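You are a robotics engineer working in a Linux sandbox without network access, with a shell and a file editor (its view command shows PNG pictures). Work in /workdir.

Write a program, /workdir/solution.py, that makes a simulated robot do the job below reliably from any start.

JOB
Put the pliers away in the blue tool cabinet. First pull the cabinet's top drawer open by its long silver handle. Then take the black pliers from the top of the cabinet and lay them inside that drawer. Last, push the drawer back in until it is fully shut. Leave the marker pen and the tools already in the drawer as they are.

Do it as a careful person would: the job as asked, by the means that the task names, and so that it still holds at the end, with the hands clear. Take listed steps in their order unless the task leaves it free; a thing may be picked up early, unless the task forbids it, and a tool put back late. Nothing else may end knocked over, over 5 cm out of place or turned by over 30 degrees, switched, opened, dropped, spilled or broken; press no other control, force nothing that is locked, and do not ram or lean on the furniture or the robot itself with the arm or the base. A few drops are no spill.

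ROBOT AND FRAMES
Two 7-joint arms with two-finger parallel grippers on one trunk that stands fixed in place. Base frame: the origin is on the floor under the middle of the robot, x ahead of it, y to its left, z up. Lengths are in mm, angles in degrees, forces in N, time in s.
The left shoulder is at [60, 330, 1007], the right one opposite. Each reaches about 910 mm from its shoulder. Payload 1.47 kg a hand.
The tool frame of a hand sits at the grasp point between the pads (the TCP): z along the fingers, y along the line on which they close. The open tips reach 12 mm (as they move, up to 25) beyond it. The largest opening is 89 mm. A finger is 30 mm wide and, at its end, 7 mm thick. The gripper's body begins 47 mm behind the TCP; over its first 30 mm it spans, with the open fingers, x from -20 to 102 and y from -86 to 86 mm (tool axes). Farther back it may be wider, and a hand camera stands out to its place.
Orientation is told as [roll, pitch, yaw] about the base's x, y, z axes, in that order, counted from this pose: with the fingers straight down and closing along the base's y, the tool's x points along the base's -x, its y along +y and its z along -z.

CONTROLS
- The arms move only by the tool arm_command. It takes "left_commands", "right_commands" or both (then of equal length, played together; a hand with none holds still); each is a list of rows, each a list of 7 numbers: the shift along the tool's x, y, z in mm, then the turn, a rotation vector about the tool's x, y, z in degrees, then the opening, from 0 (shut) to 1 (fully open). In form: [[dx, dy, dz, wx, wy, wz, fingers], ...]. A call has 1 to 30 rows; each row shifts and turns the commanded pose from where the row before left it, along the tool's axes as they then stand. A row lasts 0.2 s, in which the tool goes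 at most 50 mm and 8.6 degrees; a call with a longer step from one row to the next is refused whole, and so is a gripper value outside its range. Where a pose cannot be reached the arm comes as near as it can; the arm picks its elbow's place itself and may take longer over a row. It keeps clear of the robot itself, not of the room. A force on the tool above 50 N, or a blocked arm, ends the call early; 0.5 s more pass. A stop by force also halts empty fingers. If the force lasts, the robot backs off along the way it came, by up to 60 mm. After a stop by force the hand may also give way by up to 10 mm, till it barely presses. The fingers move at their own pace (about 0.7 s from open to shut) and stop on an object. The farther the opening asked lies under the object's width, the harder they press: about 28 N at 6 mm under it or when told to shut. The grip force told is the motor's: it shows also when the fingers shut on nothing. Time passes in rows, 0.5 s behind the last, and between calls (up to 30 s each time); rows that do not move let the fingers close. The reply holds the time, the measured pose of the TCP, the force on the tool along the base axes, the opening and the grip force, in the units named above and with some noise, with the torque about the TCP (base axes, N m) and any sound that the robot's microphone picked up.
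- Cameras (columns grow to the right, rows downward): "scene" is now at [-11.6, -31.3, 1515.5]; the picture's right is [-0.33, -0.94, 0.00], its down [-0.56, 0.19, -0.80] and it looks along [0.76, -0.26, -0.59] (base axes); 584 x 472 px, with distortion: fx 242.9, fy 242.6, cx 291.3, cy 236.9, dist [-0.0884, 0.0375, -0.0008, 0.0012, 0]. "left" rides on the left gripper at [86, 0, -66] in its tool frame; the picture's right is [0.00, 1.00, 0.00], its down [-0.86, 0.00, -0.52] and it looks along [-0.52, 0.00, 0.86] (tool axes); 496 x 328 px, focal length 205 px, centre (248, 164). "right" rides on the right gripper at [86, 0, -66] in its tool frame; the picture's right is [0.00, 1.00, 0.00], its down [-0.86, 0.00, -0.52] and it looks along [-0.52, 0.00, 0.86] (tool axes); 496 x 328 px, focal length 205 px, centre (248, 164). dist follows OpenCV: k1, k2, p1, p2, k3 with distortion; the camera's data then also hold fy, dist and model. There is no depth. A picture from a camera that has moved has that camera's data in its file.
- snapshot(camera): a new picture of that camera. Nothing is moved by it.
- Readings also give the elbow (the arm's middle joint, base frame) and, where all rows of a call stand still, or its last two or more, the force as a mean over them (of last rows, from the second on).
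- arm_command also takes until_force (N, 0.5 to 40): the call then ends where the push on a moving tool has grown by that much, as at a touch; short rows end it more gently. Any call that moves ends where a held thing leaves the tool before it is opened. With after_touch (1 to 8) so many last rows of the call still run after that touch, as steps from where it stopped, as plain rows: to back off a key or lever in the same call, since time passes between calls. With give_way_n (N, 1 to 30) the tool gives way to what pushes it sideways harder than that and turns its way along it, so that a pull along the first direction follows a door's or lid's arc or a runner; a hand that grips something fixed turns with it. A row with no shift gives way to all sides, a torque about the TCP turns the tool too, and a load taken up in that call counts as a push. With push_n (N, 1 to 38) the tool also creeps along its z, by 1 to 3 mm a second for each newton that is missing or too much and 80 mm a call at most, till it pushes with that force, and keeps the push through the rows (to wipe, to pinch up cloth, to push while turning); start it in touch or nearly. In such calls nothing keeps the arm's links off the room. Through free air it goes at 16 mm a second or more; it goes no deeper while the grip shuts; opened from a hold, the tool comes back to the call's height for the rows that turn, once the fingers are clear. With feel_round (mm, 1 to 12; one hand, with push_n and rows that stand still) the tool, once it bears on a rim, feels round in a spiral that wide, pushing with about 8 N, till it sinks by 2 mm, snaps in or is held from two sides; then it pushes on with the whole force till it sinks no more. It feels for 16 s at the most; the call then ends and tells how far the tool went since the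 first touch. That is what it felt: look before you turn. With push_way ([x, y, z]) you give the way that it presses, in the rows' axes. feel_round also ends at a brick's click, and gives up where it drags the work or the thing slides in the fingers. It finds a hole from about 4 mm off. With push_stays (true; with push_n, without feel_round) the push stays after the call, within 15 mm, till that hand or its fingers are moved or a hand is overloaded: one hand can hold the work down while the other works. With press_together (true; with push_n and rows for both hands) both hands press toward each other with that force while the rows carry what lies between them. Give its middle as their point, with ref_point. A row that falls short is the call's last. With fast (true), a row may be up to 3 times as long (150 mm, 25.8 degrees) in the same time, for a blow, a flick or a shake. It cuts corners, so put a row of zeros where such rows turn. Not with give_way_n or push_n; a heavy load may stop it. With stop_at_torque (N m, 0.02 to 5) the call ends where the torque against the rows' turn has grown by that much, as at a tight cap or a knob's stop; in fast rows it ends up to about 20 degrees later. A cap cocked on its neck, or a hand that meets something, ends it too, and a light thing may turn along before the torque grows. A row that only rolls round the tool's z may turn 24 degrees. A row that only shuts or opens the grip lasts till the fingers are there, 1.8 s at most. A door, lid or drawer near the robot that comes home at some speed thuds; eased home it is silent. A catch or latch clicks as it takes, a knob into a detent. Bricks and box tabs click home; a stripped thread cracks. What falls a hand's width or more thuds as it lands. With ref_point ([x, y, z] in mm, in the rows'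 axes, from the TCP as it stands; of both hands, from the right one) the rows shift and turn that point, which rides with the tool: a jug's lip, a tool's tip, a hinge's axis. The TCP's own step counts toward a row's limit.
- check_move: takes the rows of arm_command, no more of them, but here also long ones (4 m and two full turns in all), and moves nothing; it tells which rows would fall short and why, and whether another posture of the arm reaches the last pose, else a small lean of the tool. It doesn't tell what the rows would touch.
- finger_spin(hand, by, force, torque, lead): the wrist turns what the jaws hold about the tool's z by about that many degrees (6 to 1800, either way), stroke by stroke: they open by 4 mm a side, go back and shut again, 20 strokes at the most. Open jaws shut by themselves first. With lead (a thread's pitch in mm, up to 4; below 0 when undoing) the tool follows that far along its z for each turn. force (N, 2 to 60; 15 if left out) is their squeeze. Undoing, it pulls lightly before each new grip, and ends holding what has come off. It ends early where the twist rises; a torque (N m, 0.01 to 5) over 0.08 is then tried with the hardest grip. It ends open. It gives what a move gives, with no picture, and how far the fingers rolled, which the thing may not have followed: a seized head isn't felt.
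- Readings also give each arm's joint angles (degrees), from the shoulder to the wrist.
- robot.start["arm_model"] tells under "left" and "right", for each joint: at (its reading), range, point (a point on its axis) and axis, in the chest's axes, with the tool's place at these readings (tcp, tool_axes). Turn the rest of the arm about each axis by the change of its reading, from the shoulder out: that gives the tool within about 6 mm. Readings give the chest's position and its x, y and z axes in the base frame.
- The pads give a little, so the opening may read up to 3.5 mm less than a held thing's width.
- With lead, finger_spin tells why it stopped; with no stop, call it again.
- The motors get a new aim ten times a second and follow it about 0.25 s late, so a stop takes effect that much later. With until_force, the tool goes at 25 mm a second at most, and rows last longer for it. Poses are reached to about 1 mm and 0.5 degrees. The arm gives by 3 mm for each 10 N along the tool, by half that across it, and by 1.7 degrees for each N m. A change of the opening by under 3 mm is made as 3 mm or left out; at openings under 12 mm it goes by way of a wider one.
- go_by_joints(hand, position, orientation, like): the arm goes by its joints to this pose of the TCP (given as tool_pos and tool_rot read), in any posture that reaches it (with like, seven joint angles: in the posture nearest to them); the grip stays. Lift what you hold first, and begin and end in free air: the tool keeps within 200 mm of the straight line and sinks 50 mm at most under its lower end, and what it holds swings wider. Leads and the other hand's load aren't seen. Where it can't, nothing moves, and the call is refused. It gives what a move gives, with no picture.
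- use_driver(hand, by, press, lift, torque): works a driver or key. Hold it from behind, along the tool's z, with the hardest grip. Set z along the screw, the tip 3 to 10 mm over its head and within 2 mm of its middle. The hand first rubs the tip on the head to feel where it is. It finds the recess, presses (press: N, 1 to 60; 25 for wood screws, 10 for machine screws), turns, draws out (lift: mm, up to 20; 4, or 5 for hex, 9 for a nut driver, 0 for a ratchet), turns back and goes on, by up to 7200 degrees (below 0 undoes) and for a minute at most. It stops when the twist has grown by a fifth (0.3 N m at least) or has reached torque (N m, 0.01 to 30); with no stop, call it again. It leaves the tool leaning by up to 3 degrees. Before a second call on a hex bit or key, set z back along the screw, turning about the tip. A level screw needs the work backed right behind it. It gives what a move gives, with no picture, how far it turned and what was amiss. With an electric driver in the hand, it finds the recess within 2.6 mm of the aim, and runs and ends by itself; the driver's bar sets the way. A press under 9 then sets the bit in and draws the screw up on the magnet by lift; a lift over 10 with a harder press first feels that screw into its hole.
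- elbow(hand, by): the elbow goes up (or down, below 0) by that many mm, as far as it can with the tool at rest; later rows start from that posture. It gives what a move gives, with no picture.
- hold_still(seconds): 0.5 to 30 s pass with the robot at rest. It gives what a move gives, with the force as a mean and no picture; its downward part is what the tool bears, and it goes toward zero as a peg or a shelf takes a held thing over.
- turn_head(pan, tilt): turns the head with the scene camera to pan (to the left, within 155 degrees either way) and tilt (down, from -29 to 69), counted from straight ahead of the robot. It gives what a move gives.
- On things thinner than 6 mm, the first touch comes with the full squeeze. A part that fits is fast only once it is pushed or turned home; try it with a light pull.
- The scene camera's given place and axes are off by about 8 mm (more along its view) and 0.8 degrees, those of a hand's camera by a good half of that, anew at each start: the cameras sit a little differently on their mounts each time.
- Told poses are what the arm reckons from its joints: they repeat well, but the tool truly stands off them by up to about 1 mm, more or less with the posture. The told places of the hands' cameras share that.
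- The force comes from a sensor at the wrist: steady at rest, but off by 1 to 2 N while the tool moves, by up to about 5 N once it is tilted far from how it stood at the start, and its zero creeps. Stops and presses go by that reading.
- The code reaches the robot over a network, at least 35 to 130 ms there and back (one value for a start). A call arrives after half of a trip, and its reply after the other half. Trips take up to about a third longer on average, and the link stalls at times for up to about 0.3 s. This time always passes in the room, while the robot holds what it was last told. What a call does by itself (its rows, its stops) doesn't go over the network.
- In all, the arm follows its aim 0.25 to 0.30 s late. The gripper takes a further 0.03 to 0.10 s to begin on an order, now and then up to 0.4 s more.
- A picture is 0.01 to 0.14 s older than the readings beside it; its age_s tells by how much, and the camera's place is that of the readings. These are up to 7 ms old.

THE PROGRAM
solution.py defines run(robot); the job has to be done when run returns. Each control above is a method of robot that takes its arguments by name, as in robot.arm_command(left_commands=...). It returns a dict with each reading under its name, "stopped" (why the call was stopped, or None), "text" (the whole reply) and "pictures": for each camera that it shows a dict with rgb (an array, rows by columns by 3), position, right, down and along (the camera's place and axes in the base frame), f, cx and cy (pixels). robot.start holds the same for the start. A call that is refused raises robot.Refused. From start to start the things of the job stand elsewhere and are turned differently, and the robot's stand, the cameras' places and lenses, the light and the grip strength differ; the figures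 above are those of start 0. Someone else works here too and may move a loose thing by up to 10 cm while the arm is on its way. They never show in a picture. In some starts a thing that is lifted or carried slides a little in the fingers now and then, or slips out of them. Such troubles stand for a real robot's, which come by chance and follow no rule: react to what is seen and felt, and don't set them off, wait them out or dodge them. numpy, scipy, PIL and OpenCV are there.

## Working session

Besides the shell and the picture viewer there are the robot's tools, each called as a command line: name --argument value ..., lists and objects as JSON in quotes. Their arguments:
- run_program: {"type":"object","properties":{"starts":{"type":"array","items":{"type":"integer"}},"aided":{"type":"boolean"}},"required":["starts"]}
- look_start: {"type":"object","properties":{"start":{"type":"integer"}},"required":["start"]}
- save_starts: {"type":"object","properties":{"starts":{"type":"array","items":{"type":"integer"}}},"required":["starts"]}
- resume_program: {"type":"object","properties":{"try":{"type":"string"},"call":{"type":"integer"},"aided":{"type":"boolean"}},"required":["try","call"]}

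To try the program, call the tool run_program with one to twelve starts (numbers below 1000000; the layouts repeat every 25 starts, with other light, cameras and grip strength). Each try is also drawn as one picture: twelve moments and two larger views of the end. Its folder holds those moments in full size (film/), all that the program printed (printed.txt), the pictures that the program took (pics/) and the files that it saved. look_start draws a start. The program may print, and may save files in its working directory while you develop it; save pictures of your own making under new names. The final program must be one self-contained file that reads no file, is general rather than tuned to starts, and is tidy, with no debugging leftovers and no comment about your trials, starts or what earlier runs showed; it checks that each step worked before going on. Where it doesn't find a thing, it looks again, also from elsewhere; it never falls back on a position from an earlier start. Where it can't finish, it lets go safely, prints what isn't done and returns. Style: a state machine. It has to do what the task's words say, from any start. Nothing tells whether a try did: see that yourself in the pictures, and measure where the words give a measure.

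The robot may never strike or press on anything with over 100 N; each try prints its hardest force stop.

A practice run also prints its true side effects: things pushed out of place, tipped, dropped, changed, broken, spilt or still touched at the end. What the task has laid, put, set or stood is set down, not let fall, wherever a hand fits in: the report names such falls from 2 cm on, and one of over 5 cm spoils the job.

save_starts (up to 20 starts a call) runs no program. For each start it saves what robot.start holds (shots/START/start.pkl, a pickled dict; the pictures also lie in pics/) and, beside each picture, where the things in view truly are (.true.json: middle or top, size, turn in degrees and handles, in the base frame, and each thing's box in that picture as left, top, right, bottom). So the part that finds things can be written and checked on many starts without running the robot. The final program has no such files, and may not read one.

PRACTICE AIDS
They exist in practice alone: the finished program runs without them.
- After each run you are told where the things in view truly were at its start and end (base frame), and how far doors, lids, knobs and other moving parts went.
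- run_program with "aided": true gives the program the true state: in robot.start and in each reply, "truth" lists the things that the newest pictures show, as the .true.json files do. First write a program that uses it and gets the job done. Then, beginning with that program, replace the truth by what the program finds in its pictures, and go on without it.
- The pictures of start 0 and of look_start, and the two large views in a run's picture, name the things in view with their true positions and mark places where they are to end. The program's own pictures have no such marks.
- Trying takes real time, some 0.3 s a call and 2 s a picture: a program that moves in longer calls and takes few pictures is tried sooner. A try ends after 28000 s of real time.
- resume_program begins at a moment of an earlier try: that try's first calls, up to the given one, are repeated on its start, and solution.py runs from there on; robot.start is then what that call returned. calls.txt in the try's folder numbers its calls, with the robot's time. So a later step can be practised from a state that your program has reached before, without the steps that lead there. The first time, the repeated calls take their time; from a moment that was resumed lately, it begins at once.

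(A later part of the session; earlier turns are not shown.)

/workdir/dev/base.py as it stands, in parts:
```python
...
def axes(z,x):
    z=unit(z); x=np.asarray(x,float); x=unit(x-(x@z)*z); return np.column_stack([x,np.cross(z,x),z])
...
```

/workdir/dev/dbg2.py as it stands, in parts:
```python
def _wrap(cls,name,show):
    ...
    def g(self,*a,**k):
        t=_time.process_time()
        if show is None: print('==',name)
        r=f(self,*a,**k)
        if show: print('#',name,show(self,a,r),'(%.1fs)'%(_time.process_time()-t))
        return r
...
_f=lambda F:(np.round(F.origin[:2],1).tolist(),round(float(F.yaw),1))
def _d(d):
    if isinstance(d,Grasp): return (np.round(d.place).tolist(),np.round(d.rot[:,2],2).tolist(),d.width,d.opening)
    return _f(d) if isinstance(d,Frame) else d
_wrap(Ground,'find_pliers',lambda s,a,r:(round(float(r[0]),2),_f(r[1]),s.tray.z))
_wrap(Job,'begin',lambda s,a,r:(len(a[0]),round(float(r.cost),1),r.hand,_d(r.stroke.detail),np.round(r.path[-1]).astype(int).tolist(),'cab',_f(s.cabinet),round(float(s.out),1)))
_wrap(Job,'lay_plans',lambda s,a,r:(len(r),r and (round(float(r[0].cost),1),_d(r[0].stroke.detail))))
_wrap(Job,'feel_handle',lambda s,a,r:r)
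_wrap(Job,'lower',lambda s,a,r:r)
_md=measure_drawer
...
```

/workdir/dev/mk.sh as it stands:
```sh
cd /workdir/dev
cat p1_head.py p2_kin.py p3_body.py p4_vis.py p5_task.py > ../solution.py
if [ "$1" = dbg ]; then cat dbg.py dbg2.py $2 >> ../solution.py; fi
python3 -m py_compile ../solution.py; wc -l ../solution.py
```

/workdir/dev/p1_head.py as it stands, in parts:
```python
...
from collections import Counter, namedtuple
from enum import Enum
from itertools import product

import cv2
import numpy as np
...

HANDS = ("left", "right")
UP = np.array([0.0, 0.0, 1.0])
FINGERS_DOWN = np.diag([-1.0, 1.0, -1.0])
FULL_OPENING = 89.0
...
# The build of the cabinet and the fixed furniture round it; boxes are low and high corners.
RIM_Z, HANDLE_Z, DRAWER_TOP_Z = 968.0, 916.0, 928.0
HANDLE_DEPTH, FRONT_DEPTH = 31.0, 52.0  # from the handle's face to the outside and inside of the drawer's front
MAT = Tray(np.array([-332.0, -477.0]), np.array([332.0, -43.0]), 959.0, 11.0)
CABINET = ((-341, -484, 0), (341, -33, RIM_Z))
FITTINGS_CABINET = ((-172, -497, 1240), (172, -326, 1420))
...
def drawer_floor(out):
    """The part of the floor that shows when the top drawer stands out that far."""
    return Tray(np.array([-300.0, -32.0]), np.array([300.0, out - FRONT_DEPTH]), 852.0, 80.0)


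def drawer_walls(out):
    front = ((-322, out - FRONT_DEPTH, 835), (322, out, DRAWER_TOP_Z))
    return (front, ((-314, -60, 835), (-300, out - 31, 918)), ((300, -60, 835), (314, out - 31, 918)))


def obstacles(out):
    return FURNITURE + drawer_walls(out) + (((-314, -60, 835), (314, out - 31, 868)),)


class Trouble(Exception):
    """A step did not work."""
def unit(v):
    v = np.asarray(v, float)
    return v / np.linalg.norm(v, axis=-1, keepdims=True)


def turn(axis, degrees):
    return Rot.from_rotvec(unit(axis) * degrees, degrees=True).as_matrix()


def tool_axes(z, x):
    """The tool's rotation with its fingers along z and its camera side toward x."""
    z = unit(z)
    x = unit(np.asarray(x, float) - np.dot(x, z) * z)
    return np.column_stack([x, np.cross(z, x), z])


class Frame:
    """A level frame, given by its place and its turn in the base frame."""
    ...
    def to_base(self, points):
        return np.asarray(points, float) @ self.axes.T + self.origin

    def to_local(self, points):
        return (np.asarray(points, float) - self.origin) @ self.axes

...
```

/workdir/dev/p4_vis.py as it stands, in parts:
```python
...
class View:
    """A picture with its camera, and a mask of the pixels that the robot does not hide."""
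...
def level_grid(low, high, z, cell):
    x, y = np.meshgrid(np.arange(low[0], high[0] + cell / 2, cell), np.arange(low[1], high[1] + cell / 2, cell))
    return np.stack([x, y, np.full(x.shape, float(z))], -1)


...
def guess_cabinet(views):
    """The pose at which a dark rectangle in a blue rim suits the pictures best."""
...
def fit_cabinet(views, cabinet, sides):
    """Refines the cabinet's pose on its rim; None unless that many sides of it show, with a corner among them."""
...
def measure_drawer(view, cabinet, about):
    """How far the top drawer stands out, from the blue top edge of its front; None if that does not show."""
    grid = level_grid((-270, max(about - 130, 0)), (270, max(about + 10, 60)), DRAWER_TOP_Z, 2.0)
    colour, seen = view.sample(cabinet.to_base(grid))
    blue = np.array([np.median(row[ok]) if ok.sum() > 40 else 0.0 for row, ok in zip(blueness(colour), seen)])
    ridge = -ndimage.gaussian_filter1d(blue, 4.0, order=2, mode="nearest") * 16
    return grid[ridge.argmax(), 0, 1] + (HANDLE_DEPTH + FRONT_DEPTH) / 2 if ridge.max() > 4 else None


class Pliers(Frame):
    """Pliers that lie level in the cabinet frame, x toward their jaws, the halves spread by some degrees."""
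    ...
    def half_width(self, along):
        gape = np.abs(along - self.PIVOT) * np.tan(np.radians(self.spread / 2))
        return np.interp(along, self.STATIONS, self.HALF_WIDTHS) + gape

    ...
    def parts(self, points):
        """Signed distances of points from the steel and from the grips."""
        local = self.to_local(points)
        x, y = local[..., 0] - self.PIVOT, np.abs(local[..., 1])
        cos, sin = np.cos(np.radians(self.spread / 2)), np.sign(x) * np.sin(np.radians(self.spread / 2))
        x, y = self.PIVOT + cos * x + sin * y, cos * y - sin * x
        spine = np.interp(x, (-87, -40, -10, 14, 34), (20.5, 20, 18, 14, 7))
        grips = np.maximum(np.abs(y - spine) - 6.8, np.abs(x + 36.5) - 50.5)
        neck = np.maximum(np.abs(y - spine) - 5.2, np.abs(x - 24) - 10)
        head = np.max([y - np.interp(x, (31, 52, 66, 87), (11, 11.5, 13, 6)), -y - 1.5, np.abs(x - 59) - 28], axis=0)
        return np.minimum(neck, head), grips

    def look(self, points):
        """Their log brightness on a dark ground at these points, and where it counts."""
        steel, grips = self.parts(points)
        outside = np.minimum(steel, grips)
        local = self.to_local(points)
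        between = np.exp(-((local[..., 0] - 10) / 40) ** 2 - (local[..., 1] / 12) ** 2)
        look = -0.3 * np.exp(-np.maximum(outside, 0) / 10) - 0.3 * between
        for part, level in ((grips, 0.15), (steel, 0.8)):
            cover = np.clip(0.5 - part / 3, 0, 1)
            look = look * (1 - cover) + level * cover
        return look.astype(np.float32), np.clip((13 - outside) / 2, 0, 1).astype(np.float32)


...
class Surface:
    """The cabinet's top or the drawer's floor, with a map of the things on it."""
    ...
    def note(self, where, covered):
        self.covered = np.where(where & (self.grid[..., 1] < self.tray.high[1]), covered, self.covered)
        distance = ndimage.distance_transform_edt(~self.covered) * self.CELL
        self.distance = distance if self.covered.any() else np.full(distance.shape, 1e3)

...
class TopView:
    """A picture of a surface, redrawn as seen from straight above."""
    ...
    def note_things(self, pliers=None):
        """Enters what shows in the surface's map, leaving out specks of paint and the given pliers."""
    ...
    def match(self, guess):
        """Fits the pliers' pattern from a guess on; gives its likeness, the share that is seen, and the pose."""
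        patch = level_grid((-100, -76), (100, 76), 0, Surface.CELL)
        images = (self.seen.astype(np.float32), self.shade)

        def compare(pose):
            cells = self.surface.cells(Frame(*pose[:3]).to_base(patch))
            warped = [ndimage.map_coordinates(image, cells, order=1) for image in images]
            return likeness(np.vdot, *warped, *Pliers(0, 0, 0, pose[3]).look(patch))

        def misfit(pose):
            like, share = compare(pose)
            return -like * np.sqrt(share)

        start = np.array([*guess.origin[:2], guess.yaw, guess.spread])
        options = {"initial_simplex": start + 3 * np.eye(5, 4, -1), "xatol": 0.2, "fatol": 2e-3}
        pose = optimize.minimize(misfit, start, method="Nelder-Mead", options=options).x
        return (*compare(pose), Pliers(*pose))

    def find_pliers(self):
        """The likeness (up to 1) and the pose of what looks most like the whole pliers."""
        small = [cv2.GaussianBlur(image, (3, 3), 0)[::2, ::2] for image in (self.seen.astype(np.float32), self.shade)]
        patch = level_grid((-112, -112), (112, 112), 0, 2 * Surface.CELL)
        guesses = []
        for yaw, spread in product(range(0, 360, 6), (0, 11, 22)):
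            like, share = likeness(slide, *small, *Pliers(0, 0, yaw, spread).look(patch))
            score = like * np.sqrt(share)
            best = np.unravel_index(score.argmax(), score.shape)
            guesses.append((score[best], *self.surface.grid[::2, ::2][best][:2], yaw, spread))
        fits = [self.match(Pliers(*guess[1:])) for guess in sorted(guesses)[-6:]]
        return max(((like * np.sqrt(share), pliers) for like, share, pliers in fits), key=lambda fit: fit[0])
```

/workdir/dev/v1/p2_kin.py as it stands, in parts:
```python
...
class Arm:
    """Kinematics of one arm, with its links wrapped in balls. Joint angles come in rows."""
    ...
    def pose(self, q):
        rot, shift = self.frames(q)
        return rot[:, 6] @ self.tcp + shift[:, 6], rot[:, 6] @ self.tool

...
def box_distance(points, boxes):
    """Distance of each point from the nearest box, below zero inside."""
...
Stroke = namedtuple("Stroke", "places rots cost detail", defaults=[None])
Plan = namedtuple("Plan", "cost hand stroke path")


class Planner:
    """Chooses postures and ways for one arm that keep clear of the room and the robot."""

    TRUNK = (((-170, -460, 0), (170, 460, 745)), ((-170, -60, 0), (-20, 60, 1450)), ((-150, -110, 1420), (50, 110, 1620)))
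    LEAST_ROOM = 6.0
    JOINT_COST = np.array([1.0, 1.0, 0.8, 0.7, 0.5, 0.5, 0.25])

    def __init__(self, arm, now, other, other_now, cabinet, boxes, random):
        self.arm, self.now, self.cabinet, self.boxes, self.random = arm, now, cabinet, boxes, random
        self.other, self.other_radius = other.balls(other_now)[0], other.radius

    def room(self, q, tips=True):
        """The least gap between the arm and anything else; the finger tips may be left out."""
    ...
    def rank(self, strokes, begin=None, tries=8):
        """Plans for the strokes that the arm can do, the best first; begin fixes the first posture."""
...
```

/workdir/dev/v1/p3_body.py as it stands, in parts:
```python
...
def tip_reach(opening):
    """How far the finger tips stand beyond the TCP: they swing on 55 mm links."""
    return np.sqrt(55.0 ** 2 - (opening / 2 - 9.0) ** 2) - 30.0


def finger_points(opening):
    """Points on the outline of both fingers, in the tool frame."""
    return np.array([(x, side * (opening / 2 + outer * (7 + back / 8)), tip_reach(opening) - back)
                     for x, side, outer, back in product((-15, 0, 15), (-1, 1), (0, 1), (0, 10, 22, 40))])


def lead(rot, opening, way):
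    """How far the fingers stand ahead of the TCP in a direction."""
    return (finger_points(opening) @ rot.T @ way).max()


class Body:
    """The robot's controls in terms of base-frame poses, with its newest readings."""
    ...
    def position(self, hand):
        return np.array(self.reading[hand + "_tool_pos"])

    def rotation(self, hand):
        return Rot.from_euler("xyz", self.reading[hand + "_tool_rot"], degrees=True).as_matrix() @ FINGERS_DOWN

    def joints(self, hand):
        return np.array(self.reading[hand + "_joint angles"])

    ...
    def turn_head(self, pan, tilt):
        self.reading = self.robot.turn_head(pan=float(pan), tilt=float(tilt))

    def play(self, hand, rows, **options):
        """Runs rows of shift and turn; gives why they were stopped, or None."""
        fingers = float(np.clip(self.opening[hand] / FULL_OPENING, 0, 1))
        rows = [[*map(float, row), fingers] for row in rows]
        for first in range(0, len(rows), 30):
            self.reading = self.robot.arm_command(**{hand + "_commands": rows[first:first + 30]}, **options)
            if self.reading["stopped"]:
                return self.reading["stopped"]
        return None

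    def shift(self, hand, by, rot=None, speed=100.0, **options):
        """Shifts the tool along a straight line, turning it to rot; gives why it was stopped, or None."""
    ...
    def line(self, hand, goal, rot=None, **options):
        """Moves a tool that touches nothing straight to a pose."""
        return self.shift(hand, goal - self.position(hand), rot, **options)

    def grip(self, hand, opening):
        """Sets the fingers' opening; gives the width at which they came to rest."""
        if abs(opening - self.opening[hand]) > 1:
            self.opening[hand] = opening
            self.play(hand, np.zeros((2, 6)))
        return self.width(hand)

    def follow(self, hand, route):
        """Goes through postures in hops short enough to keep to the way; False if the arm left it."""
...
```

```bash
cd /workdir/dev; python3 - <<'E'
s=open('p4_vis.py').read()
s=s.replace('''        local = self.to_local(points)
        between = np.exp(-((local[..., 0] - 10) / 40) ** 2 - (local[..., 1] / 12) ** 2)
        look = -0.3 * np.exp(-np.maximum(outside, 0) / 10) - 0.3 * between
''','''        x, y, _ = np.moveaxis(self.to_local(points), -1, 0)
        look = -0.3 * np.exp(-np.maximum(outside, 0) / 10) - 0.3 * np.exp(-((x - 10) / 40) ** 2 - (y / 12) ** 2)
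''')
s=s.replace('''        return look.astype(np.float32), np.clip((13 - outside) / 2, 0, 1).astype(np.float32)
''','''        # Bare ground in front of the jaws tells them from the end of a spanner.
        counts = np.clip((13 - np.minimum(outside, np.hypot(x - 105, y))) / 2, 0, 1)
        return look.astype(np.float32), counts.astype(np.float32)
''')
s=s.replace("level_grid((-100, -76), (100, 76), 0, Surface.CELL)","level_grid((-100, -76), (118, 76), 0, Surface.CELL)").replace("(-112, -112), (112, 112)","(-120, -120), (120, 120)")
open('p4_vis.py','w').write(s)
s=open('p3_body.py').read()
s=s.replace("- 9.0) ** 2) - 30.0","- 9.0) ** 2) - 29.0")
s=s.replace('''    def play(self''','''    def settle(self):
        self.reading = self.robot.hold_still(seconds=0.7)

    def play(self''')
open('p3_body.py','w').write(s)
E
cat > p5_task.py <<'E'


# ------------------------------------------------------------------ ways to do each move

HAND_CAMERA = np.array([86.0, 0.0, -66.0])
HAND_SIGHT = (-0.34, 0.0, 0.94)  # a line of sight, in the tool frame, well clear of the fingers
TIP_GAP = 0.3  # between the finger tips and what the pliers lie on
LIFT = 38.0  # takes the pliers over the rim and over what lies beside them
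PINCHES = ((-25, 0.0), (-48, 0.6), (-3, 1.0), (-68, 2.0), (54, 3.0))  # places along the pliers, each with its cost

# The tool's pose in the pliers' frame, the width that it holds and the opening with which it comes.
Grasp = namedtuple("Grasp", "place rot width opening")


def rest_strokes(arm, bearings):
    """Poses close by the arm's own shoulder, rather to the outside."""
    shoulder, strokes = arm.point[0], []
    for bearing, yaw in product(bearings, range(0, 360, 60)):
        place = shoulder + turn(UP, np.sign(shoulder[1]) * bearing) @ (250, 0, 200)
        strokes.append(Stroke([place], turn(UP, yaw) @ FINGERS_DOWN, -bearing / 30))
    return strokes


def view_strokes(target, distance, used):
    """Poses from which a hand's camera looks down on the target, away from the places used before."""
    strokes = []
    for scale, lean, bearing, roll in product((1.0, 0.82), (8, 28, 45), range(0, 360, 45), range(0, 360, 90)):
        out = turn(UP, bearing)[:, 0]
        along = turn(np.cross(out, UP), lean) @ -UP
        rot = turn(along, roll) @ tool_axes(along, out) @ tool_axes(HAND_SIGHT, (1, 0, 0)).T
        eye = target - scale * distance * along
        cost = lean / 10 + 5 * (1 - scale) + sum(4.0 for place in used if np.linalg.norm(eye - place) < 90)
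        strokes.append(Stroke([eye - rot @ HAND_CAMERA], rot, cost))
    return strokes


def handle_strokes(cabinet, tips, liked_u):
    """Level strokes at the handle, the fingers closing up and down, that take their tips through these a."""
    strokes = []
    for u, side, (yaw, pitch) in product(range(-240, 121, 40), (-1, 1), ((0, 0), (-18, 0), (18, 0), (0, 12))):
        rot = turn(UP, yaw) @ turn(cabinet.u, pitch) @ tool_axes(-cabinet.a, side * cabinet.u)
        back = lead(rot, 20, -cabinet.a)
        places = cabinet.to_base([(u, a + back, HANDLE_Z) for a in tips])
        strokes.append(Stroke(places, rot, abs(u - liked_u) / 150 + abs(yaw) / 7 + pitch / 3))
    return strokes


def tool_pose(cabinet, pliers, z, grasp):
    """The tool's pose in the base frame when it holds pliers that lie at height z."""
    return cabinet.to_base(pliers.to_base(grasp.place) + z * UP), cabinet.axes @ pliers.axes @ grasp.rot


def sweep(grasp):
    """The fingers, open and half shut, in the pliers' frame."""
    openings = (grasp.opening, (grasp.opening + grasp.width) / 2)
    return np.vstack([finger_points(opening) for opening in openings]) @ grasp.rot.T + grasp.place


def fit_grasp(pliers, surface, along, rot):
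    """The cost and the grasp for a pinch across the pliers, opened as wide as suits the room; None if none fits."""
    stretch = along + np.array([-12.0, 0.0, 12.0])
    width, span = 2 * Pliers(0, 0, 0).half_width(stretch).max(), 2 * pliers.half_width(stretch).max()
    low_side = -15 * np.clip(rot[2, 0] / 0.4, -1, 1)
    tip = rot @ (low_side, 0, tip_reach(width))
    place = np.array([along - tip[0], -tip[1], TIP_GAP + lead(rot, width, -UP)])
    options = []
    for opening in {min(span + spare, FULL_OPENING) for spare in (26, 14)}:
        grasp = Grasp(place, rot, width, opening)
        gap = surface.gap(pliers.to_base(np.vstack([sweep(grasp) + step * (UP - rot[:, 2]) for step in (0, 8)])))
        if gap >= 2 and opening >= span + 8:
            options.append((max(0, 10 - gap) / 3 + (span + 26 - opening) / 12, grasp))
    return min(options, key=lambda option: option[0], default=None)


def grasp_strokes(cabinet, pliers, surface, rolls=(0, -3, 3)):
    """Strokes that come down on the pliers and lift them. The hand leans along them, so both tips get low."""
    strokes = []
    for (along, cost), side, tilt, roll in product(PINCHES, (0, 180), range(-24, 57, 8), rolls):
        rot = turn((1, 0, 0), roll) @ turn(UP, side) @ turn((0, 1, 0), tilt) @ FINGERS_DOWN
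        fit = fit_grasp(pliers, surface, along, rot)
        if fit is None:
            continue
        pos, tool = tool_pose(cabinet, pliers, surface.z, fit[1])
        for hover, low in ((45, 0.0), (28, 0.6)):
            places = [pos + hover * (UP - tool[:, 2]), pos, pos + LIFT * UP]
            strokes.append(Stroke(places, tool, cost + fit[0] + low + (tilt / 35) ** 2 + abs(roll) / 2, fit[1]))
    return strokes


def nudges(pliers):
    """Pushes across the pliers: where they touch, their shift, and about where the pliers end."""
    for along, side, length in product((60, 0, -60), (-1, 1), (40, 70)):
        share = length / (1 + (along / 45) ** 2)
        yaw = -side * np.degrees(np.arctan(share * along / 45 ** 2))
        after = Pliers(*pliers.to_base((0, -side * share, 0))[:2], pliers.yaw + yaw)
        yield along, pliers.to_base((along, side * pliers.half_width(along), 0)), -side * length * pliers.a, after


def nudge_strokes(cabinet, surface, contact, push, tip_heights):
    """Strokes that set the shut fingers down beside the contact and draw them along the push."""
    strokes = []
    for bearing, tilt in product(range(0, 360, 30), (-20, 0, 20, 32, 42, 52)):
        rot = turn(UP, bearing) @ turn((0, 1, 0), tilt) @ FINGERS_DOWN
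        for tip_height in tip_heights:
            height = tip_height + lead(rot, 0, -UP)
            fingers = finger_points(0) @ rot.T + height * UP
            low = fingers[fingers[:, 2] < 16]
            middle = low.mean(0) * (1, 1, 0)
            start = contact - middle - unit(push) * (12 + ((low - middle) @ unit(push)).max())
            end = start + push + 12 * unit(push)
            if surface.gap(np.vstack([fingers + place for place in np.linspace(start, end, 6)])) > 6:
                places = np.array([start + 50 * UP, start, end, end + 50 * UP]) + (surface.z + height) * UP
                strokes.append(Stroke(cabinet.to_base(places), cabinet.axes @ rot, (tilt / 35) ** 2 + tip_height / 3))
                break
    return strokes


def lay_strokes(cabinet, pliers, z, grasp, floor):
    """Strokes that carry the pliers, held at height z, level to a free spot of the floor and down."""
    pos, rot = tool_pose(cabinet, pliers, z, grasp)
    spots = level_grid(floor.tray.low + 40, floor.tray.high - 40, 0, 25.0).reshape(-1, 3)
    outline = np.vstack([Pliers(0, 0, 0).outline(), sweep(grasp._replace(opening=grasp.width + 16))])
    strokes = []
    for yaw in range(-160, 161, 20) if z > RIM_Z else (-20, 0, 20):
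        gaps = floor.gap(outline @ turn(UP, pliers.yaw + yaw).T + spots[:, None])
        for spot, gap in zip(spots[gaps > 14], gaps[gaps > 14]):
            laid = Pliers(*spot[:2], pliers.yaw + yaw)
            end, tool = tool_pose(cabinet, laid, floor.z, grasp)
            places = [pos, end + (z - floor.z) * UP, end]
            strokes.append(Stroke(places, [rot, tool, tool], max(0, 45 - gap) / 10, laid))
    return sorted(strokes, key=by_cost)[:700]


# ------------------------------------------------------------------ the job


class State(Enum):
    LOCATE = "find the cabinet"
    OPEN = "pull the drawer open"
    INSPECT = "look into the drawer"
    FIND = "find the pliers"
    NUDGE = "slide the pliers to where they can be taken"
    PICK = "take the pliers"
    LAY = "lay the pliers in the drawer"
    CHECK = "see that the pliers lie in the drawer"
    SHUT = "push the drawer shut"
    FINISH = "take the hands away"
    DONE = "done"


class Job:
    """The state machine. Each state's method gives the next state or raises Trouble."""

    MOST_VISITS = {State.FIND: 20, State.PICK: 20, State.LAY: 10, State.CHECK: 6, State.NUDGE: 6}
    SURE, LIKELY = 0.72, 0.58  # likeness that counts as the pliers anywhere, and where they are expected

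    def __init__(self, robot):
        self.body = Body(robot)
        self.random = np.random.default_rng(0)
        self.views = [View(self.body, camera, picture) for camera, picture in robot.start["pictures"].items()]
        self.rests = {hand: self.body.joints(hand) for hand in HANDS}
        self.hand = None  # the arm at work; the other one rests
        self.cabinet = None
        self.out = 0.0  # how far the drawer stands out
        self.felt_u = None  # where along it the shut handle was touched
        self.top, self.floor = Surface(MAT, (FITTINGS_CABINET,), unseen_is_free=True), None
        self.pliers, self.under = None, self.top  # where the pliers were last, and the surface under them
        self.grasp = None  # set while they are held
        self.regrips = 0  # attempts to take them up again in the drawer
        self.opened = self.laid = self.shut = False
        self.visits = Counter()

    def run(self):
        steps = {State.LOCATE: self.locate, State.OPEN: self.open_drawer, State.INSPECT: self.inspect,
                 State.FIND: self.find, State.NUDGE: self.nudge, State.PICK: self.pick, State.LAY: self.lay,
                 State.CHECK: self.check, State.SHUT: self.shut_drawer, State.FINISH: self.finish}
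        state = State.LOCATE
        while state is not State.DONE:
            self.visits[state] += 1
            if self.visits[state] > self.MOST_VISITS.get(state, 4):
                print(f"Could not {state.value}.")
                state = State.DONE if state is State.FINISH else State.FINISH
                continue
            try:
                state = steps[state]()
            except (Trouble, self.body.robot.Refused) as trouble:
                print(f"Trying to {state.value}: {trouble}.")
                state = self.after_trouble(state)
        done = ((State.OPEN, self.opened), (State.LAY, self.laid), (State.SHUT, self.shut))
        undone = [step.value for step, is_done in done if not is_done]
        print("Not done: " + "; ".join(undone) + "." if undone else "The pliers are in the drawer and it is shut.")

    def after_trouble(self, state):
        if state in (State.NUDGE, State.PICK, State.LAY, State.CHECK):
            return State.LAY if self.holds() else State.FIND
        return state

    # ---- moving

    def planner(self, hand, other_rests=False, out=None):
        """A planner for one arm; out is how far the drawer will stand out, if not as now."""
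        body, other = self.body, OTHER_HAND[hand]
        posture = self.rests[other] if other_rests else body.joints(other)
        room = (self.cabinet, obstacles(self.out if out is None else out)) if self.cabinet else (Frame(0, 0, 0), ())
        return Planner(body.arms[hand], body.joints(hand), body.arms[other], posture, *room, self.random)

    def plans(self, strokes, out=None):
        """The plans of both arms for these strokes, the best first."""
        plans = []
        for hand, arm in self.body.arms.items():
            near = [s for s in strokes if np.linalg.norm(s.places - arm.point[0], axis=1).max() < Arm.REACH]
            plans += self.planner(hand, other_rests=True, out=out).rank(near)
        return sorted(plans, key=lambda plan: plan.cost + 0.5 * (plan.hand != self.hand))

    def travel(self, hand, goal):
        """Brings an arm through free air to a posture; False if it does not get there."""
        for _ in range(3):
            route = self.planner(hand).route(goal)
            if route is None:
                return False
            if self.body.follow(hand, route):
                return True
        return False

    def rest(self, hand):
        if np.abs(self.body.joints(hand) - self.rests[hand]).max() > 20 and not self.travel(hand, self.rests[hand]):
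            self.choose_rests()
            raise Trouble(f"the {hand} arm found no way to its rest")

    def choose_rests(self):
        for hand, arm in self.body.arms.items():
            plans = self.planner(hand).rank(rest_strokes(arm, (-15, 0, 20, 40, 60) if self.cabinet else (0,)))
            if plans:
                self.rests[hand] = plans[0].path[0]

    def begin(self, plans):
        """Goes to the beginning of the best plan that there is a way to, and gives that plan's stroke."""
        for plan in plans[:4]:
            self.rest(OTHER_HAND[plan.hand])
            self.hand = plan.hand
            if self.travel(plan.hand, plan.path[0]):
                return plan.stroke
        raise Trouble("no arm gets there")

    def hand_view(self):
        self.body.grip(self.hand, FULL_OPENING)
        return self.body.view(self.hand)

    def look(self, target, distance, used):
        """A hand's picture of a point of the cabinet frame, from a place that is then added to the used ones."""
        self.begin(self.plans(view_strokes(self.cabinet.to_base(target), distance, used)))
        view = self.hand_view()
        used.append(view.position)
        return view

    def tool(self):
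        """The place of the working hand in the cabinet frame."""
        return self.cabinet.to_local(self.body.position(self.hand))

    # ---- the cabinet and its drawer

    def locate(self):
        self.cabinet = fit_cabinet(self.views, guess_cabinet(self.views), sides=3)
        if self.cabinet is None:
            self.look_around()
            self.cabinet = fit_cabinet(self.views, guess_cabinet(self.views), sides=2)
        if self.cabinet is None:
            raise Trouble("its top does not show")
        self.choose_rests()
        view = self.look((-40, -220, MAT.z), 390, [view.position for view in self.views])
        self.views.append(view)
        cabinet = fit_cabinet(self.views, self.cabinet, sides=3)
        if cabinet is None or fit_cabinet([view], cabinet, sides=2) is None:
            raise Trouble("its rim does not show from close by")
        self.cabinet = cabinet
        self.sight(view, [self.top])
        return State.OPEN

    def look_around(self):
        """Takes the arms out of the way and adds pictures, each time farther to the sides."""
        self.choose_rests()
        for hand in HANDS:
            self.rest(hand)
        self.views += [self.body.view(hand) for hand in HANDS]
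        for side in (-1, 1):
            self.body.turn_head(side * 22 * self.visits[State.LOCATE], 40)
            self.views.append(self.body.view("scene"))

    def tips_a(self):
        """How far the finger tips stand in front of where the shut handle is."""
        return self.tool()[1] - lead(self.body.rotation(self.hand), self.body.width(self.hand), -self.cabinet.a)

    def feel_handle(self, about, within):
        """Touches the handle's face with the shut fingers and gives its a."""
        body, hand, out = self.body, self.hand, self.cabinet.a
        body.grip(hand, 0)
        touched = (body.shift(hand, (about + within - self.tips_a()) * out, until_force=4)
                   or body.shift(hand, -2 * within * out, speed=12, until_force=4))
        face = self.tips_a()
        if not touched or abs(face - about) > within + 2:
            body.shift(hand, (2 * within + 20) * out)
            raise Trouble("the handle is not felt where it was seen")
        body.shift(hand, 12 * out)
        return face

    def clear_of_drawer(self, hand, postures, out):
        return self.planner(hand, other_rests=True, out=out).room(postures, tips=False).min() > 0

    def pull_plans(self):
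        """Plans to pull the drawer out, the farther the better, but not close to the arms' feet."""
        feet = self.cabinet.to_local([arm.point[0] - 90 * UP for arm in self.body.arms.values()])
        widest = next((out for out in range(310, 200, -10) if box_distance(feet, drawer_walls(out)).min() > 115), 200)
        plans = []
        for goal in (widest, widest - 35, widest - 70):
            strokes = handle_strokes(self.cabinet, (self.out + 45, self.out - 26, goal - 26, goal + 45), liked_u=0)
            strokes = [stroke._replace(cost=stroke.cost + (widest - goal) / 14, detail=goal) for stroke in strokes]
            plans += [plan for plan in self.plans(strokes) if self.clear_of_drawer(plan.hand, plan.path[-3:], goal)]
        return sorted(plans, key=by_cost)

    def open_drawer(self):
        stroke = self.begin(self.pull_plans())
        body, hand = self.body, self.hand
        body.line(hand, stroke.places[0], stroke.rots)
        if self.felt_u is None:
            face = self.feel_handle(0, 18)
            self.cabinet = Frame(*self.cabinet.to_base((0, face, 0))[:2], self.cabinet.yaw)
            self.felt_u = self.tool()[0]
        try:
            self.pull(stroke.rots, goal=stroke.detail)
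        finally:
            body.grip(hand, 55)
            body.shift(hand, 70 * self.cabinet.a)
        return State.INSPECT

    def pull(self, rot, goal):
        """Takes the handle and draws the drawer out, step by step while the fingers keep their hold."""
        body, hand, out = self.body, self.hand, self.cabinet.a
        body.grip(hand, 55)
        depth = self.out - HANDLE_DEPTH + 4 + lead(rot, 22, -out)
        body.line(hand, self.cabinet.to_base((self.tool()[0], depth, HANDLE_Z)), rot, until_force=6)
        if not 17 < body.grip(hand, 0) < 33:
            raise Trouble("the fingers did not shut on the handle")
        offset = self.out - self.tool()[1]
        steps = [(20, {"speed": 20})] + 3 * [((goal - self.out - 20) / 3, {"speed": 60, "give_way_n": 6})]
        for length, options in steps:
            stopped = body.shift(hand, length * out, **options)
            if body.width(hand) < 15:
                return
            self.out = max(0.0, self.tool()[1] + offset)
            if stopped:
                return

    def inspect(self):
        used, measured = [], None
        for u in (-60, -180, 80):
            view = self.look((u, self.out / 2 - 30, FLOOR_Z), 420, used)
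            if measured is None:
                measured = measure_drawer(view, self.cabinet, self.out)
                if measured is None:
                    continue
                if abs(measured - self.out) > 14:
                    self.out = max(0.0, measured)
                if self.out < 180:
                    return State.OPEN
                self.floor = Surface(drawer_floor(self.out), (CABINET, *drawer_walls(self.out)), unseen_is_free=False)
            TopView(view, self.cabinet, self.floor).note_things()
            if self.floor.covered.mean() < 0.15:
                break
        if measured is None:
            raise Trouble("its front does not show")
        self.opened = True
        return State.FIND

    def shut_drawer(self):
        body, out = self.body, self.cabinet.a
        plans = self.plans(handle_strokes(self.cabinet, (self.out + 50, 0, 50), self.felt_u), out=0.0)
        stroke = self.begin([plan for plan in plans if self.clear_of_drawer(plan.hand, plan.path[:2], self.out)])
        hand, last_push = self.hand, 22 if self.visits[State.SHUT] == 1 else 40
        body.grip(hand, 0)
        body.line(hand, stroke.places[0], stroke.rots)
        if not body.line(hand, stroke.places[1] + 12 * out, stroke.rots, until_force=40):
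            body.shift(hand, -(self.tips_a() + 16) * out, speed=10, until_force=last_push)
        self.out = max(0.0, self.tips_a())
        body.shift(hand, 20 * out, speed=40)
        if self.out < 4:
            self.out = max(0.0, self.feel_handle(0, 10))
        body.shift(hand, 40 * out)
        if self.out > 2 + 0.01 * abs(self.tool()[0] - self.felt_u):
            raise Trouble(f"it still stands out by {self.out:.0f} mm")
        self.shut = True
        return State.FINISH

    # ---- the pliers

    def sight(self, view, surfaces, expected=None):
        """Looks for the pliers on some surfaces; if they show, notes them and what lies round them."""
        tops = [TopView(view, self.cabinet, surface) for surface in surfaces]
        score, pliers, top = max(((*top.find_pliers(), top) for top in tops), key=lambda found: found[0])
        if score < (self.LIKELY if expected and pliers.near(expected, 22, 12) else self.SURE):
            return False
        top.note_things(pliers)
        self.pliers, self.under = pliers, top.surface
        return True

    def still_there(self):
        """Takes a new picture and gives whether the pliers lie about as before; if they don't show, that is trouble."""
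        before = self.pliers
        if not self.sight(self.hand_view(), [self.under], before):
            raise Trouble("they no longer show where they were")
        return self.pliers.near(before, 22, 12) and self.pliers.spread < before.spread + 4

    def find(self):
        self.laid, used = False, []
        middle = (self.floor.tray.low[1] + self.floor.tray.high[1]) / 2
        looks = [(self.pliers.origin + self.under.z * UP, 300)] if self.pliers else []
        looks += [((0, -230, MAT.z), 380), ((-60, middle, FLOOR_Z), 380)]
        looks += [((u, a, MAT.z), 260) for u, a in ((-170, -170), (170, -170), (150, -350), (-150, -350))]
        looks += [((u, middle, FLOOR_Z), 300) for u in (-170, 150)]
        for target, distance in 2 * looks:
            with suppress(Trouble):
                if self.sight(self.look(target, distance, used), [self.top, self.floor]):
                    return State.PICK
        print("The pliers show neither on the cabinet nor in the drawer.")
        return State.FINISH

    def nudge_plans(self):
        """Plans to push the pliers a little, first those after which they are easiest to take."""
        pliers, top, plans = self.pliers, self.top, []
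        shoulders = self.cabinet.to_local([arm.point[0] for arm in self.body.arms.values()])
        for along, contact, push, after in nudges(pliers):
            gaps = top.gap(np.linspace(pliers.outline(), after.outline(), 5))
            if gaps[1:].min() < min(gaps[0] - 6, 12):
                continue
            tip_heights = (2.0, MAT.wall + 0.5) if along < Pliers.PIVOT else (2.0,)  # the grips stand above the rim
            for plan in self.plans(nudge_strokes(self.cabinet, top, contact, push, tip_heights))[:1]:
                then = self.plans(grasp_strokes(self.cabinet, after, top, rolls=(0,)))
                far = np.linalg.norm((shoulders - after.origin)[:, :2], axis=1).min()
                plans.append(plan._replace(cost=0.4 * plan.cost + (then[0].cost if then else far / 20)))
        return sorted(plans, key=by_cost)

    def nudge(self):
        stroke, planned = self.begin(self.nudge_plans()), self.pliers
        body, hand, (above, start, end, _) = self.body, self.hand, stroke.places
        if self.sight(self.hand_view(), [self.top], planned) and not self.pliers.near(planned, 22, 12):
            return State.PICK
        correction = self.cabinet.axes @ (self.pliers.origin - planned.origin)
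        body.grip(hand, 0)
        body.line(hand, above + correction, stroke.rots)
        if not body.line(hand, start + correction, until_force=5):
            body.shift(hand, end - start, until_force=10)
            body.shift(hand, 8 * unit(start - end))
        body.shift(hand, (above[2] - body.position(hand)[2]) * UP)
        return State.FIND

    def lay_plans(self, hand, posture, pliers, z, grasp):
        strokes = lay_strokes(self.cabinet, pliers, z, grasp, self.floor)
        return self.planner(hand, other_rests=True).rank(strokes, begin=posture)

    def pick_plans(self):
        """Plans to take the pliers such that they can then be laid in the drawer, the best first."""
        plans, tried = [], []
        for plan in self.plans(grasp_strokes(self.cabinet, self.pliers, self.under)):
            if any(plan.hand == other.hand and np.abs(plan.path[-1] - other.path[-1]).max() < 15 for other in tried):
                continue
            tried.append(plan)
            lays = self.lay_plans(plan.hand, plan.path[-1], self.pliers, self.under.z + LIFT, plan.stroke.detail)
            if lays:
                plans.append(plan._replace(cost=plan.cost + lays[0].cost))
            if len(plans) == 4 or len(tried) == 16 or (lays and lays[0].cost < 1.5):
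                break
        return sorted(plans, key=by_cost)

    def pick(self):
        """Takes the pliers from the cabinet's top, or from where they fell in the drawer to lay them properly."""
        self.regrips += self.under is self.floor
        plans = self.pick_plans() if self.regrips <= 4 else []
        if not plans:
            return State.NUDGE if self.under is self.top else State.CHECK
        stroke = self.begin(plans)
        if not self.still_there():
            return State.PICK
        body, hand, grasp = self.body, self.hand, stroke.detail
        pos, rot = tool_pose(self.cabinet, self.pliers, self.under.z, grasp)
        hover = pos + stroke.places[0] - stroke.places[1]
        body.grip(hand, grasp.opening)
        body.line(hand, hover, rot)
        try:
            self.straddle(pos, rot, grasp)
            self.pinch(grasp)
        except Trouble:
            body.line(hand, hover, speed=60)
            raise
        body.shift(hand, LIFT * UP, speed=50)
        if not self.holds():
            raise Trouble("they slipped out as they were lifted")
        return State.LAY

    def straddle(self, pos, rot, grasp):
        """Feels for the ground on both sides of the pliers, and rises by what the tips will sink as they shut."""
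        body, hand, z = self.body, self.hand, self.under.z
        open_lead = lead(rot, grasp.opening, -UP)
        touched = (body.line(hand, np.append(pos[:2], z + open_lead + 5), rot, until_force=5)
                   or body.shift(hand, -12 * UP, speed=8, until_force=3))
        at = body.position(hand)
        if not touched or at[2] - open_lead > z + 4.5 or np.linalg.norm((at - pos)[:2]) > 8:
            raise Trouble("the fingers did not get down beside them")
        lowest = max(lead(rot, opening, -UP) for opening in np.linspace(grasp.width, grasp.opening, 5))
        body.shift(hand, (lowest - open_lead + TIP_GAP) * UP, speed=30)

    def pinch(self, grasp):
        """Shuts the fingers, if a last picture shows the pliers between them."""
        body, hand = self.body, self.hand
        like, share, pliers = TopView(body.view(hand), self.cabinet, self.under).match(self.pliers)
        if share > 0.25 and not (like > self.LIKELY and pliers.near(self.pliers, 12, 8)):
            raise Trouble("they do not lie between the fingers")
        body.grip(hand, grasp.width + 5)
        width = body.grip(hand, 0)
        if abs(width - grasp.width) > 6:
            body.grip(hand, width + 8)
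            raise Trouble("the fingers did not shut on them")
        height = body.position(hand)[2] - self.under.z
        self.grasp = grasp._replace(place=np.append(grasp.place[:2], height), width=width)

    def held_pliers(self):
        """The pose of the held pliers, and the height of their underside."""
        rot = self.cabinet.axes.T @ self.body.rotation(self.hand) @ self.grasp.rot.T
        place = self.tool() - rot @ self.grasp.place
        return Pliers(*place[:2], np.degrees(np.arctan2(rot[1, 0], rot[0, 0]))), self.tool()[2] - self.grasp.place[2]

    def holds(self):
        """Whether the pliers are in the working hand; if they have left it, notes where that was."""
        if self.grasp and self.body.width(self.hand) < self.grasp.width - 4:
            self.body.settle()
            if self.body.width(self.hand) < 6:
                self.pliers, _ = self.held_pliers()
                self.under = self.floor if self.pliers.origin[1] > self.floor.tray.low[1] else self.top
                self.grasp = None
        return self.grasp is not None

    def lay(self):
        body, hand = self.body, self.hand
        plans = self.lay_plans(hand, body.joints(hand), *self.held_pliers(), self.grasp)
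        if not plans:
            raise Trouble("no free spot is within reach")
        (_, above, goal), rots, _, spot = plans[0].stroke
        path = plans[0].path
        level = path[body.arms[hand].pose(path)[0][:, 2] > above[2] - 3]
        for posture in level[:0:-4][::-1]:
            arrived = body.follow(hand, [posture])
            if not self.holds():
                raise Trouble("they slipped out on the way")
            if not arrived:
                raise Trouble("the arm did not get there")
        try:
            self.lower(goal, rots[2], spot)
            self.release()
        finally:
            body.shift(hand, (above[2] - body.position(hand)[2]) * UP)
        self.pliers, self.under = spot, self.floor
        return State.CHECK

    def lower(self, goal, rot, spot):
        """Lowers the pliers, ever more gently, till they bear on the drawer's floor."""
        body, hand = self.body, self.hand
        for height, options in ((LIFT, {"speed": 80}), (9, {"until_force": 8}), (-8, {"speed": 10, "until_force": 6})):
            if body.position(hand)[2] > goal[2] + height + 3:
                stopped = body.line(hand, goal + height * UP, rot, **options)
                if not self.holds():
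                    raise Trouble("they slipped out on the way down")
                if stopped:
                    break
        if body.position(hand)[2] > goal[2] + 16:
            self.floor.note(np.linalg.norm((self.floor.grid - spot.origin)[..., :2], axis=-1) < 8, covered=True)
            raise Trouble("something is in the way there")

    def release(self):
        """Opens the fingers a little and lifts them off the pliers."""
        self.body.grip(self.hand, self.body.width(self.hand) + 16)
        self.grasp = None
        self.body.shift(self.hand, 22 * UP, speed=40)

    def check(self):
        expected, used = self.pliers, []
        self.laid = self.sight(self.hand_view(), [self.floor], expected) or any(
            self.sight(self.look(expected.origin + FLOOR_Z * UP, 300, used), [self.floor], expected) for _ in range(2))
        if not self.laid:
            raise Trouble("they do not show there")
        return State.SHUT

    def finish(self):
        """Sets down what is still held and takes both arms to their rests."""
        if self.holds():
            height = self.body.position(self.hand)[2]
            self.body.shift(self.hand, (FLOOR_Z - 5 - self.held_pliers()[1]) * UP, until_force=5)
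            self.release()
            self.body.shift(self.hand, (height + 22 - self.body.position(self.hand)[2]) * UP)
        for hand in sorted(HANDS, key=lambda hand: hand != self.hand):
            self.rest(hand)
        return State.DONE


def run(robot):
    Job(robot).run()
E
python3 - <<'E'
s=open('/workdir/dev/p1_head.py').read()
s=s.replace("from enum import Enum\n","from contextlib import suppress\nfrom enum import Enum\n").replace("from itertools import product\n","from itertools import product\nfrom operator import attrgetter\n")
s=s.replace('HANDS = ("left", "right")\n','HANDS = ("left", "right")\nOTHER_HAND = {"left": "right", "right": "left"}\n')
s=s.replace("RIM_Z, HANDLE_Z, DRAWER_TOP_Z = 968.0, 916.0, 928.0","RIM_Z, DRAWER_TOP_Z, HANDLE_Z, FLOOR_Z = 968.0, 928.0, 916.0, 852.0").replace("]), 852.0, 80.0)","]), FLOOR_Z, 80.0)")
open('/workdir/dev/p1_head.py','w').write(s)
s=open('/workdir/dev/p2_kin.py').read()
s=s.replace('Plan = namedtuple("Plan", "cost hand stroke path")\n','Plan = namedtuple("Plan", "cost hand stroke path")\nby_cost = attrgetter("cost")\n')
s=s.replace("""(-20, 60, 1450)), ((-150""","""(-20, 60, 1450)),
             ((-150""")
open('/workdir/dev/p2_kin.py','w').write(s)
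s=open('/workdir/dev/p4_vis.py').read()
s=s.replace("max(about - 130, 0)), (270, max(about + 10, 60))","max(about - 130, 0)), (270, about + 80)")
open('/workdir/dev/p4_vis.py','w').write(s)
s=open('/workdir/dev/dbg2.py').read()
a=s.index("_wrap(Ground"); b=s.index("_wrap(Job,'lay_plans'")
s=s[:a]+'''_wrap(TopView,'find_pliers',lambda s,a,r:(round(float(r[0]),2),_f(r[1]),round(float(r[1].spread)),s.surface.z))
_m=TopView.match
def _mm(s,g):
    import sys
    r=_m(s,g)
    if sys._getframe(1).f_code.co_name in ('pinch','lie_as_seen'): print('# match',round(float(r[0]),2),round(float(r[1]),2),_f(r[2]),'d %.1f'%np.linalg.norm(r[2].origin-g.origin),'yaw %.1f'%(r[2].yaw-g.yaw))
    return r
TopView.match=_mm
_wrap(Job,'begin',lambda s,a,r:(len(a[0]),round(float(a[0][0].cost),1),s.hand,_d(r.detail),'cab',_f(s.cabinet),round(float(s.out),1)))
'''+s[b:]
s=s.replace("_wrap(Job,'lower',lambda s,a,r:r)","_wrap(Job,'lower',lambda s,a,r:round(s.body.position(s.hand)[2]-a[0][2],1))").replace("d.width,d.opening","round(float(d.width)),round(float(d.opening))")
open('/workdir/dev/dbg2.py','w').write(s)
E
sh mk.sh dbg; grep -h "measure_drawer" ../runs/007*/out.txt | awk '{printf "%.0f ", $4-$3}'; echo; for s in 0 1 3 4 5 7 8 9 10 11 12; do sed -n '/== open_drawer/,/== inspect/p' ../runs/007_start$s/out.txt | grep 'w 2[0-9]\.\|feel' | sed -e 's/.*F \[/[/' -e 's/T .* w/w/' -e 's/ q .*//' -e 's/(0.0s)//' | cut -c1-32 | tr '\n' ' '; echo; done
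```

```text
1407 ../solution.py
-0 4 -0 4 -0 2 -4 4 -6 -4 -0 
# feel_handle -0.995470041385065 [-0.8, 0.6, 0.0] w 23.5 28.2 [5.6, -11.6, -0.2] w 23.1 28.2 [-5.4, -3.8, -4.0] w 23.5 28.2 
# feel_handle 0.530584125044701  [-0.5, 1.0, 2.7] w 23.6 27.6 [5.0, -8.5, 0.1] w 23.6 27.9 [6.3, -3.9, -5.9] w 23.6 27.9 
# feel_handle 2.2827125253441416 [1.5, -0.8, 1.8] w 23.8 27.6 [4.9, -9.2, -0.2] w 23.1 28.1 [1.9, -5.8, -3.6] w 23.8 27.8 
# feel_handle 1.832758687848525  [1.2, 0.8, 2.1] w 23.8 28.0 [5.8, -8.5, 0.2] w 23.8 27.7 [5.9, -2.8, -3.3] w 23.8 27.6 
# feel_handle 1.1197957496516118 [0.2, 0.1, 4.7] w 28.1 28.2 [8.4, -2.4, 2.7] w 27.5 27.7 [4.7, -1.3, -2.7] w 26.7 27.4 
# feel_handle -1.488258859195337 [-0.4, -0.1, -0.6] w 23.6 27.8 [3.5, -8.1, -0.6] w 23.6 28.1 [0.5, -3.0, -7.0] w 23.6 27.7 
# feel_handle 5.292356740079324  [-2.3, 2.9, -0.1] w 23.6 27.2 [-0.1, -3.6, 0.0] w 23.6 27.8 [2.3, -1.7, -5.3] w 23.6 28.1 
# feel_handle 1.6109705955407065 [-0.4, 0.3, 2.1] w 23.6 27.8 [2.4, -8.2, 0.0] w 23.6 27.8 [1.9, -3.1, -3.5] w 23.6 27.7 
# feel_handle -2.264423055578362 [-1.7, 1.6, -0.3] w 23.8 27.9 [1.2, -6.0, -0.9] w 23.8 27.5 [-2.8, -1.7, -3.9] w 23.8 27.9 
# feel_handle 0.3821871380883195 [0.0, 0.9, -0.3] w 23.7 27.8 [4.3, -8.6, -0.4] w 23.7 28.3 [-0.1, -3.9, -6.2] w 23.7 27.9 
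# feel_handle 3.1569596302871545 [3.7, -2.7, 2.3] w 23.7 27.8 [9.6, -12.6, 2.5] w 23.2 28.0 [6.7, -5.7, -0.1] w 23.7 28.4 
```

```bash
cd /workdir/dev; python3 - <<'E'
s=open('p5_task.py').read()
a=s.index('        depth = self.out - HANDLE_DEPTH + 4'); b=s.index('    def inspect')
s=s[:a]+'''        depth = HANDLE_DEPTH - 4 - lead(rot, 22, -out)  # of the TCP behind the handle's face
        body.line(hand, self.cabinet.to_base((self.tool()[0], self.out - depth, HANDLE_Z)), rot, until_force=6)
        if not 17 < body.grip(hand, 0) < 33:
            raise Trouble("the fingers did not shut on the handle")
        if body.shift(hand, 30 * out, speed=20) or body.width(hand) < 15:
            raise Trouble("it did not come")
        step = (goal - depth - self.tool()[1]) / 3
        for _ in range(3):
            if body.shift(hand, step * out, speed=60, give_way_n=6) or body.width(hand) < 15:
                break
        self.out = self.tool()[1] + depth

'''+s[b:]
s=s.replace('''        if measured is None:
            raise Trouble("its front does not show")
''','''        if measured is None and self.out < 180:
            self.out = 0.0
            return State.OPEN
        if measured is None:
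            raise Trouble("its front does not show")
''')
open('p5_task.py','w').write(s)
s=open('p4_vis.py').read()
s=s.replace("max(about - 130, 0)), (270, about + 80)","max(about - 170, 0)), (270, about + 10)")
open('p4_vis.py','w').write(s)
E
sh mk.sh dbg
```

```text
1408 ../solution.py
```

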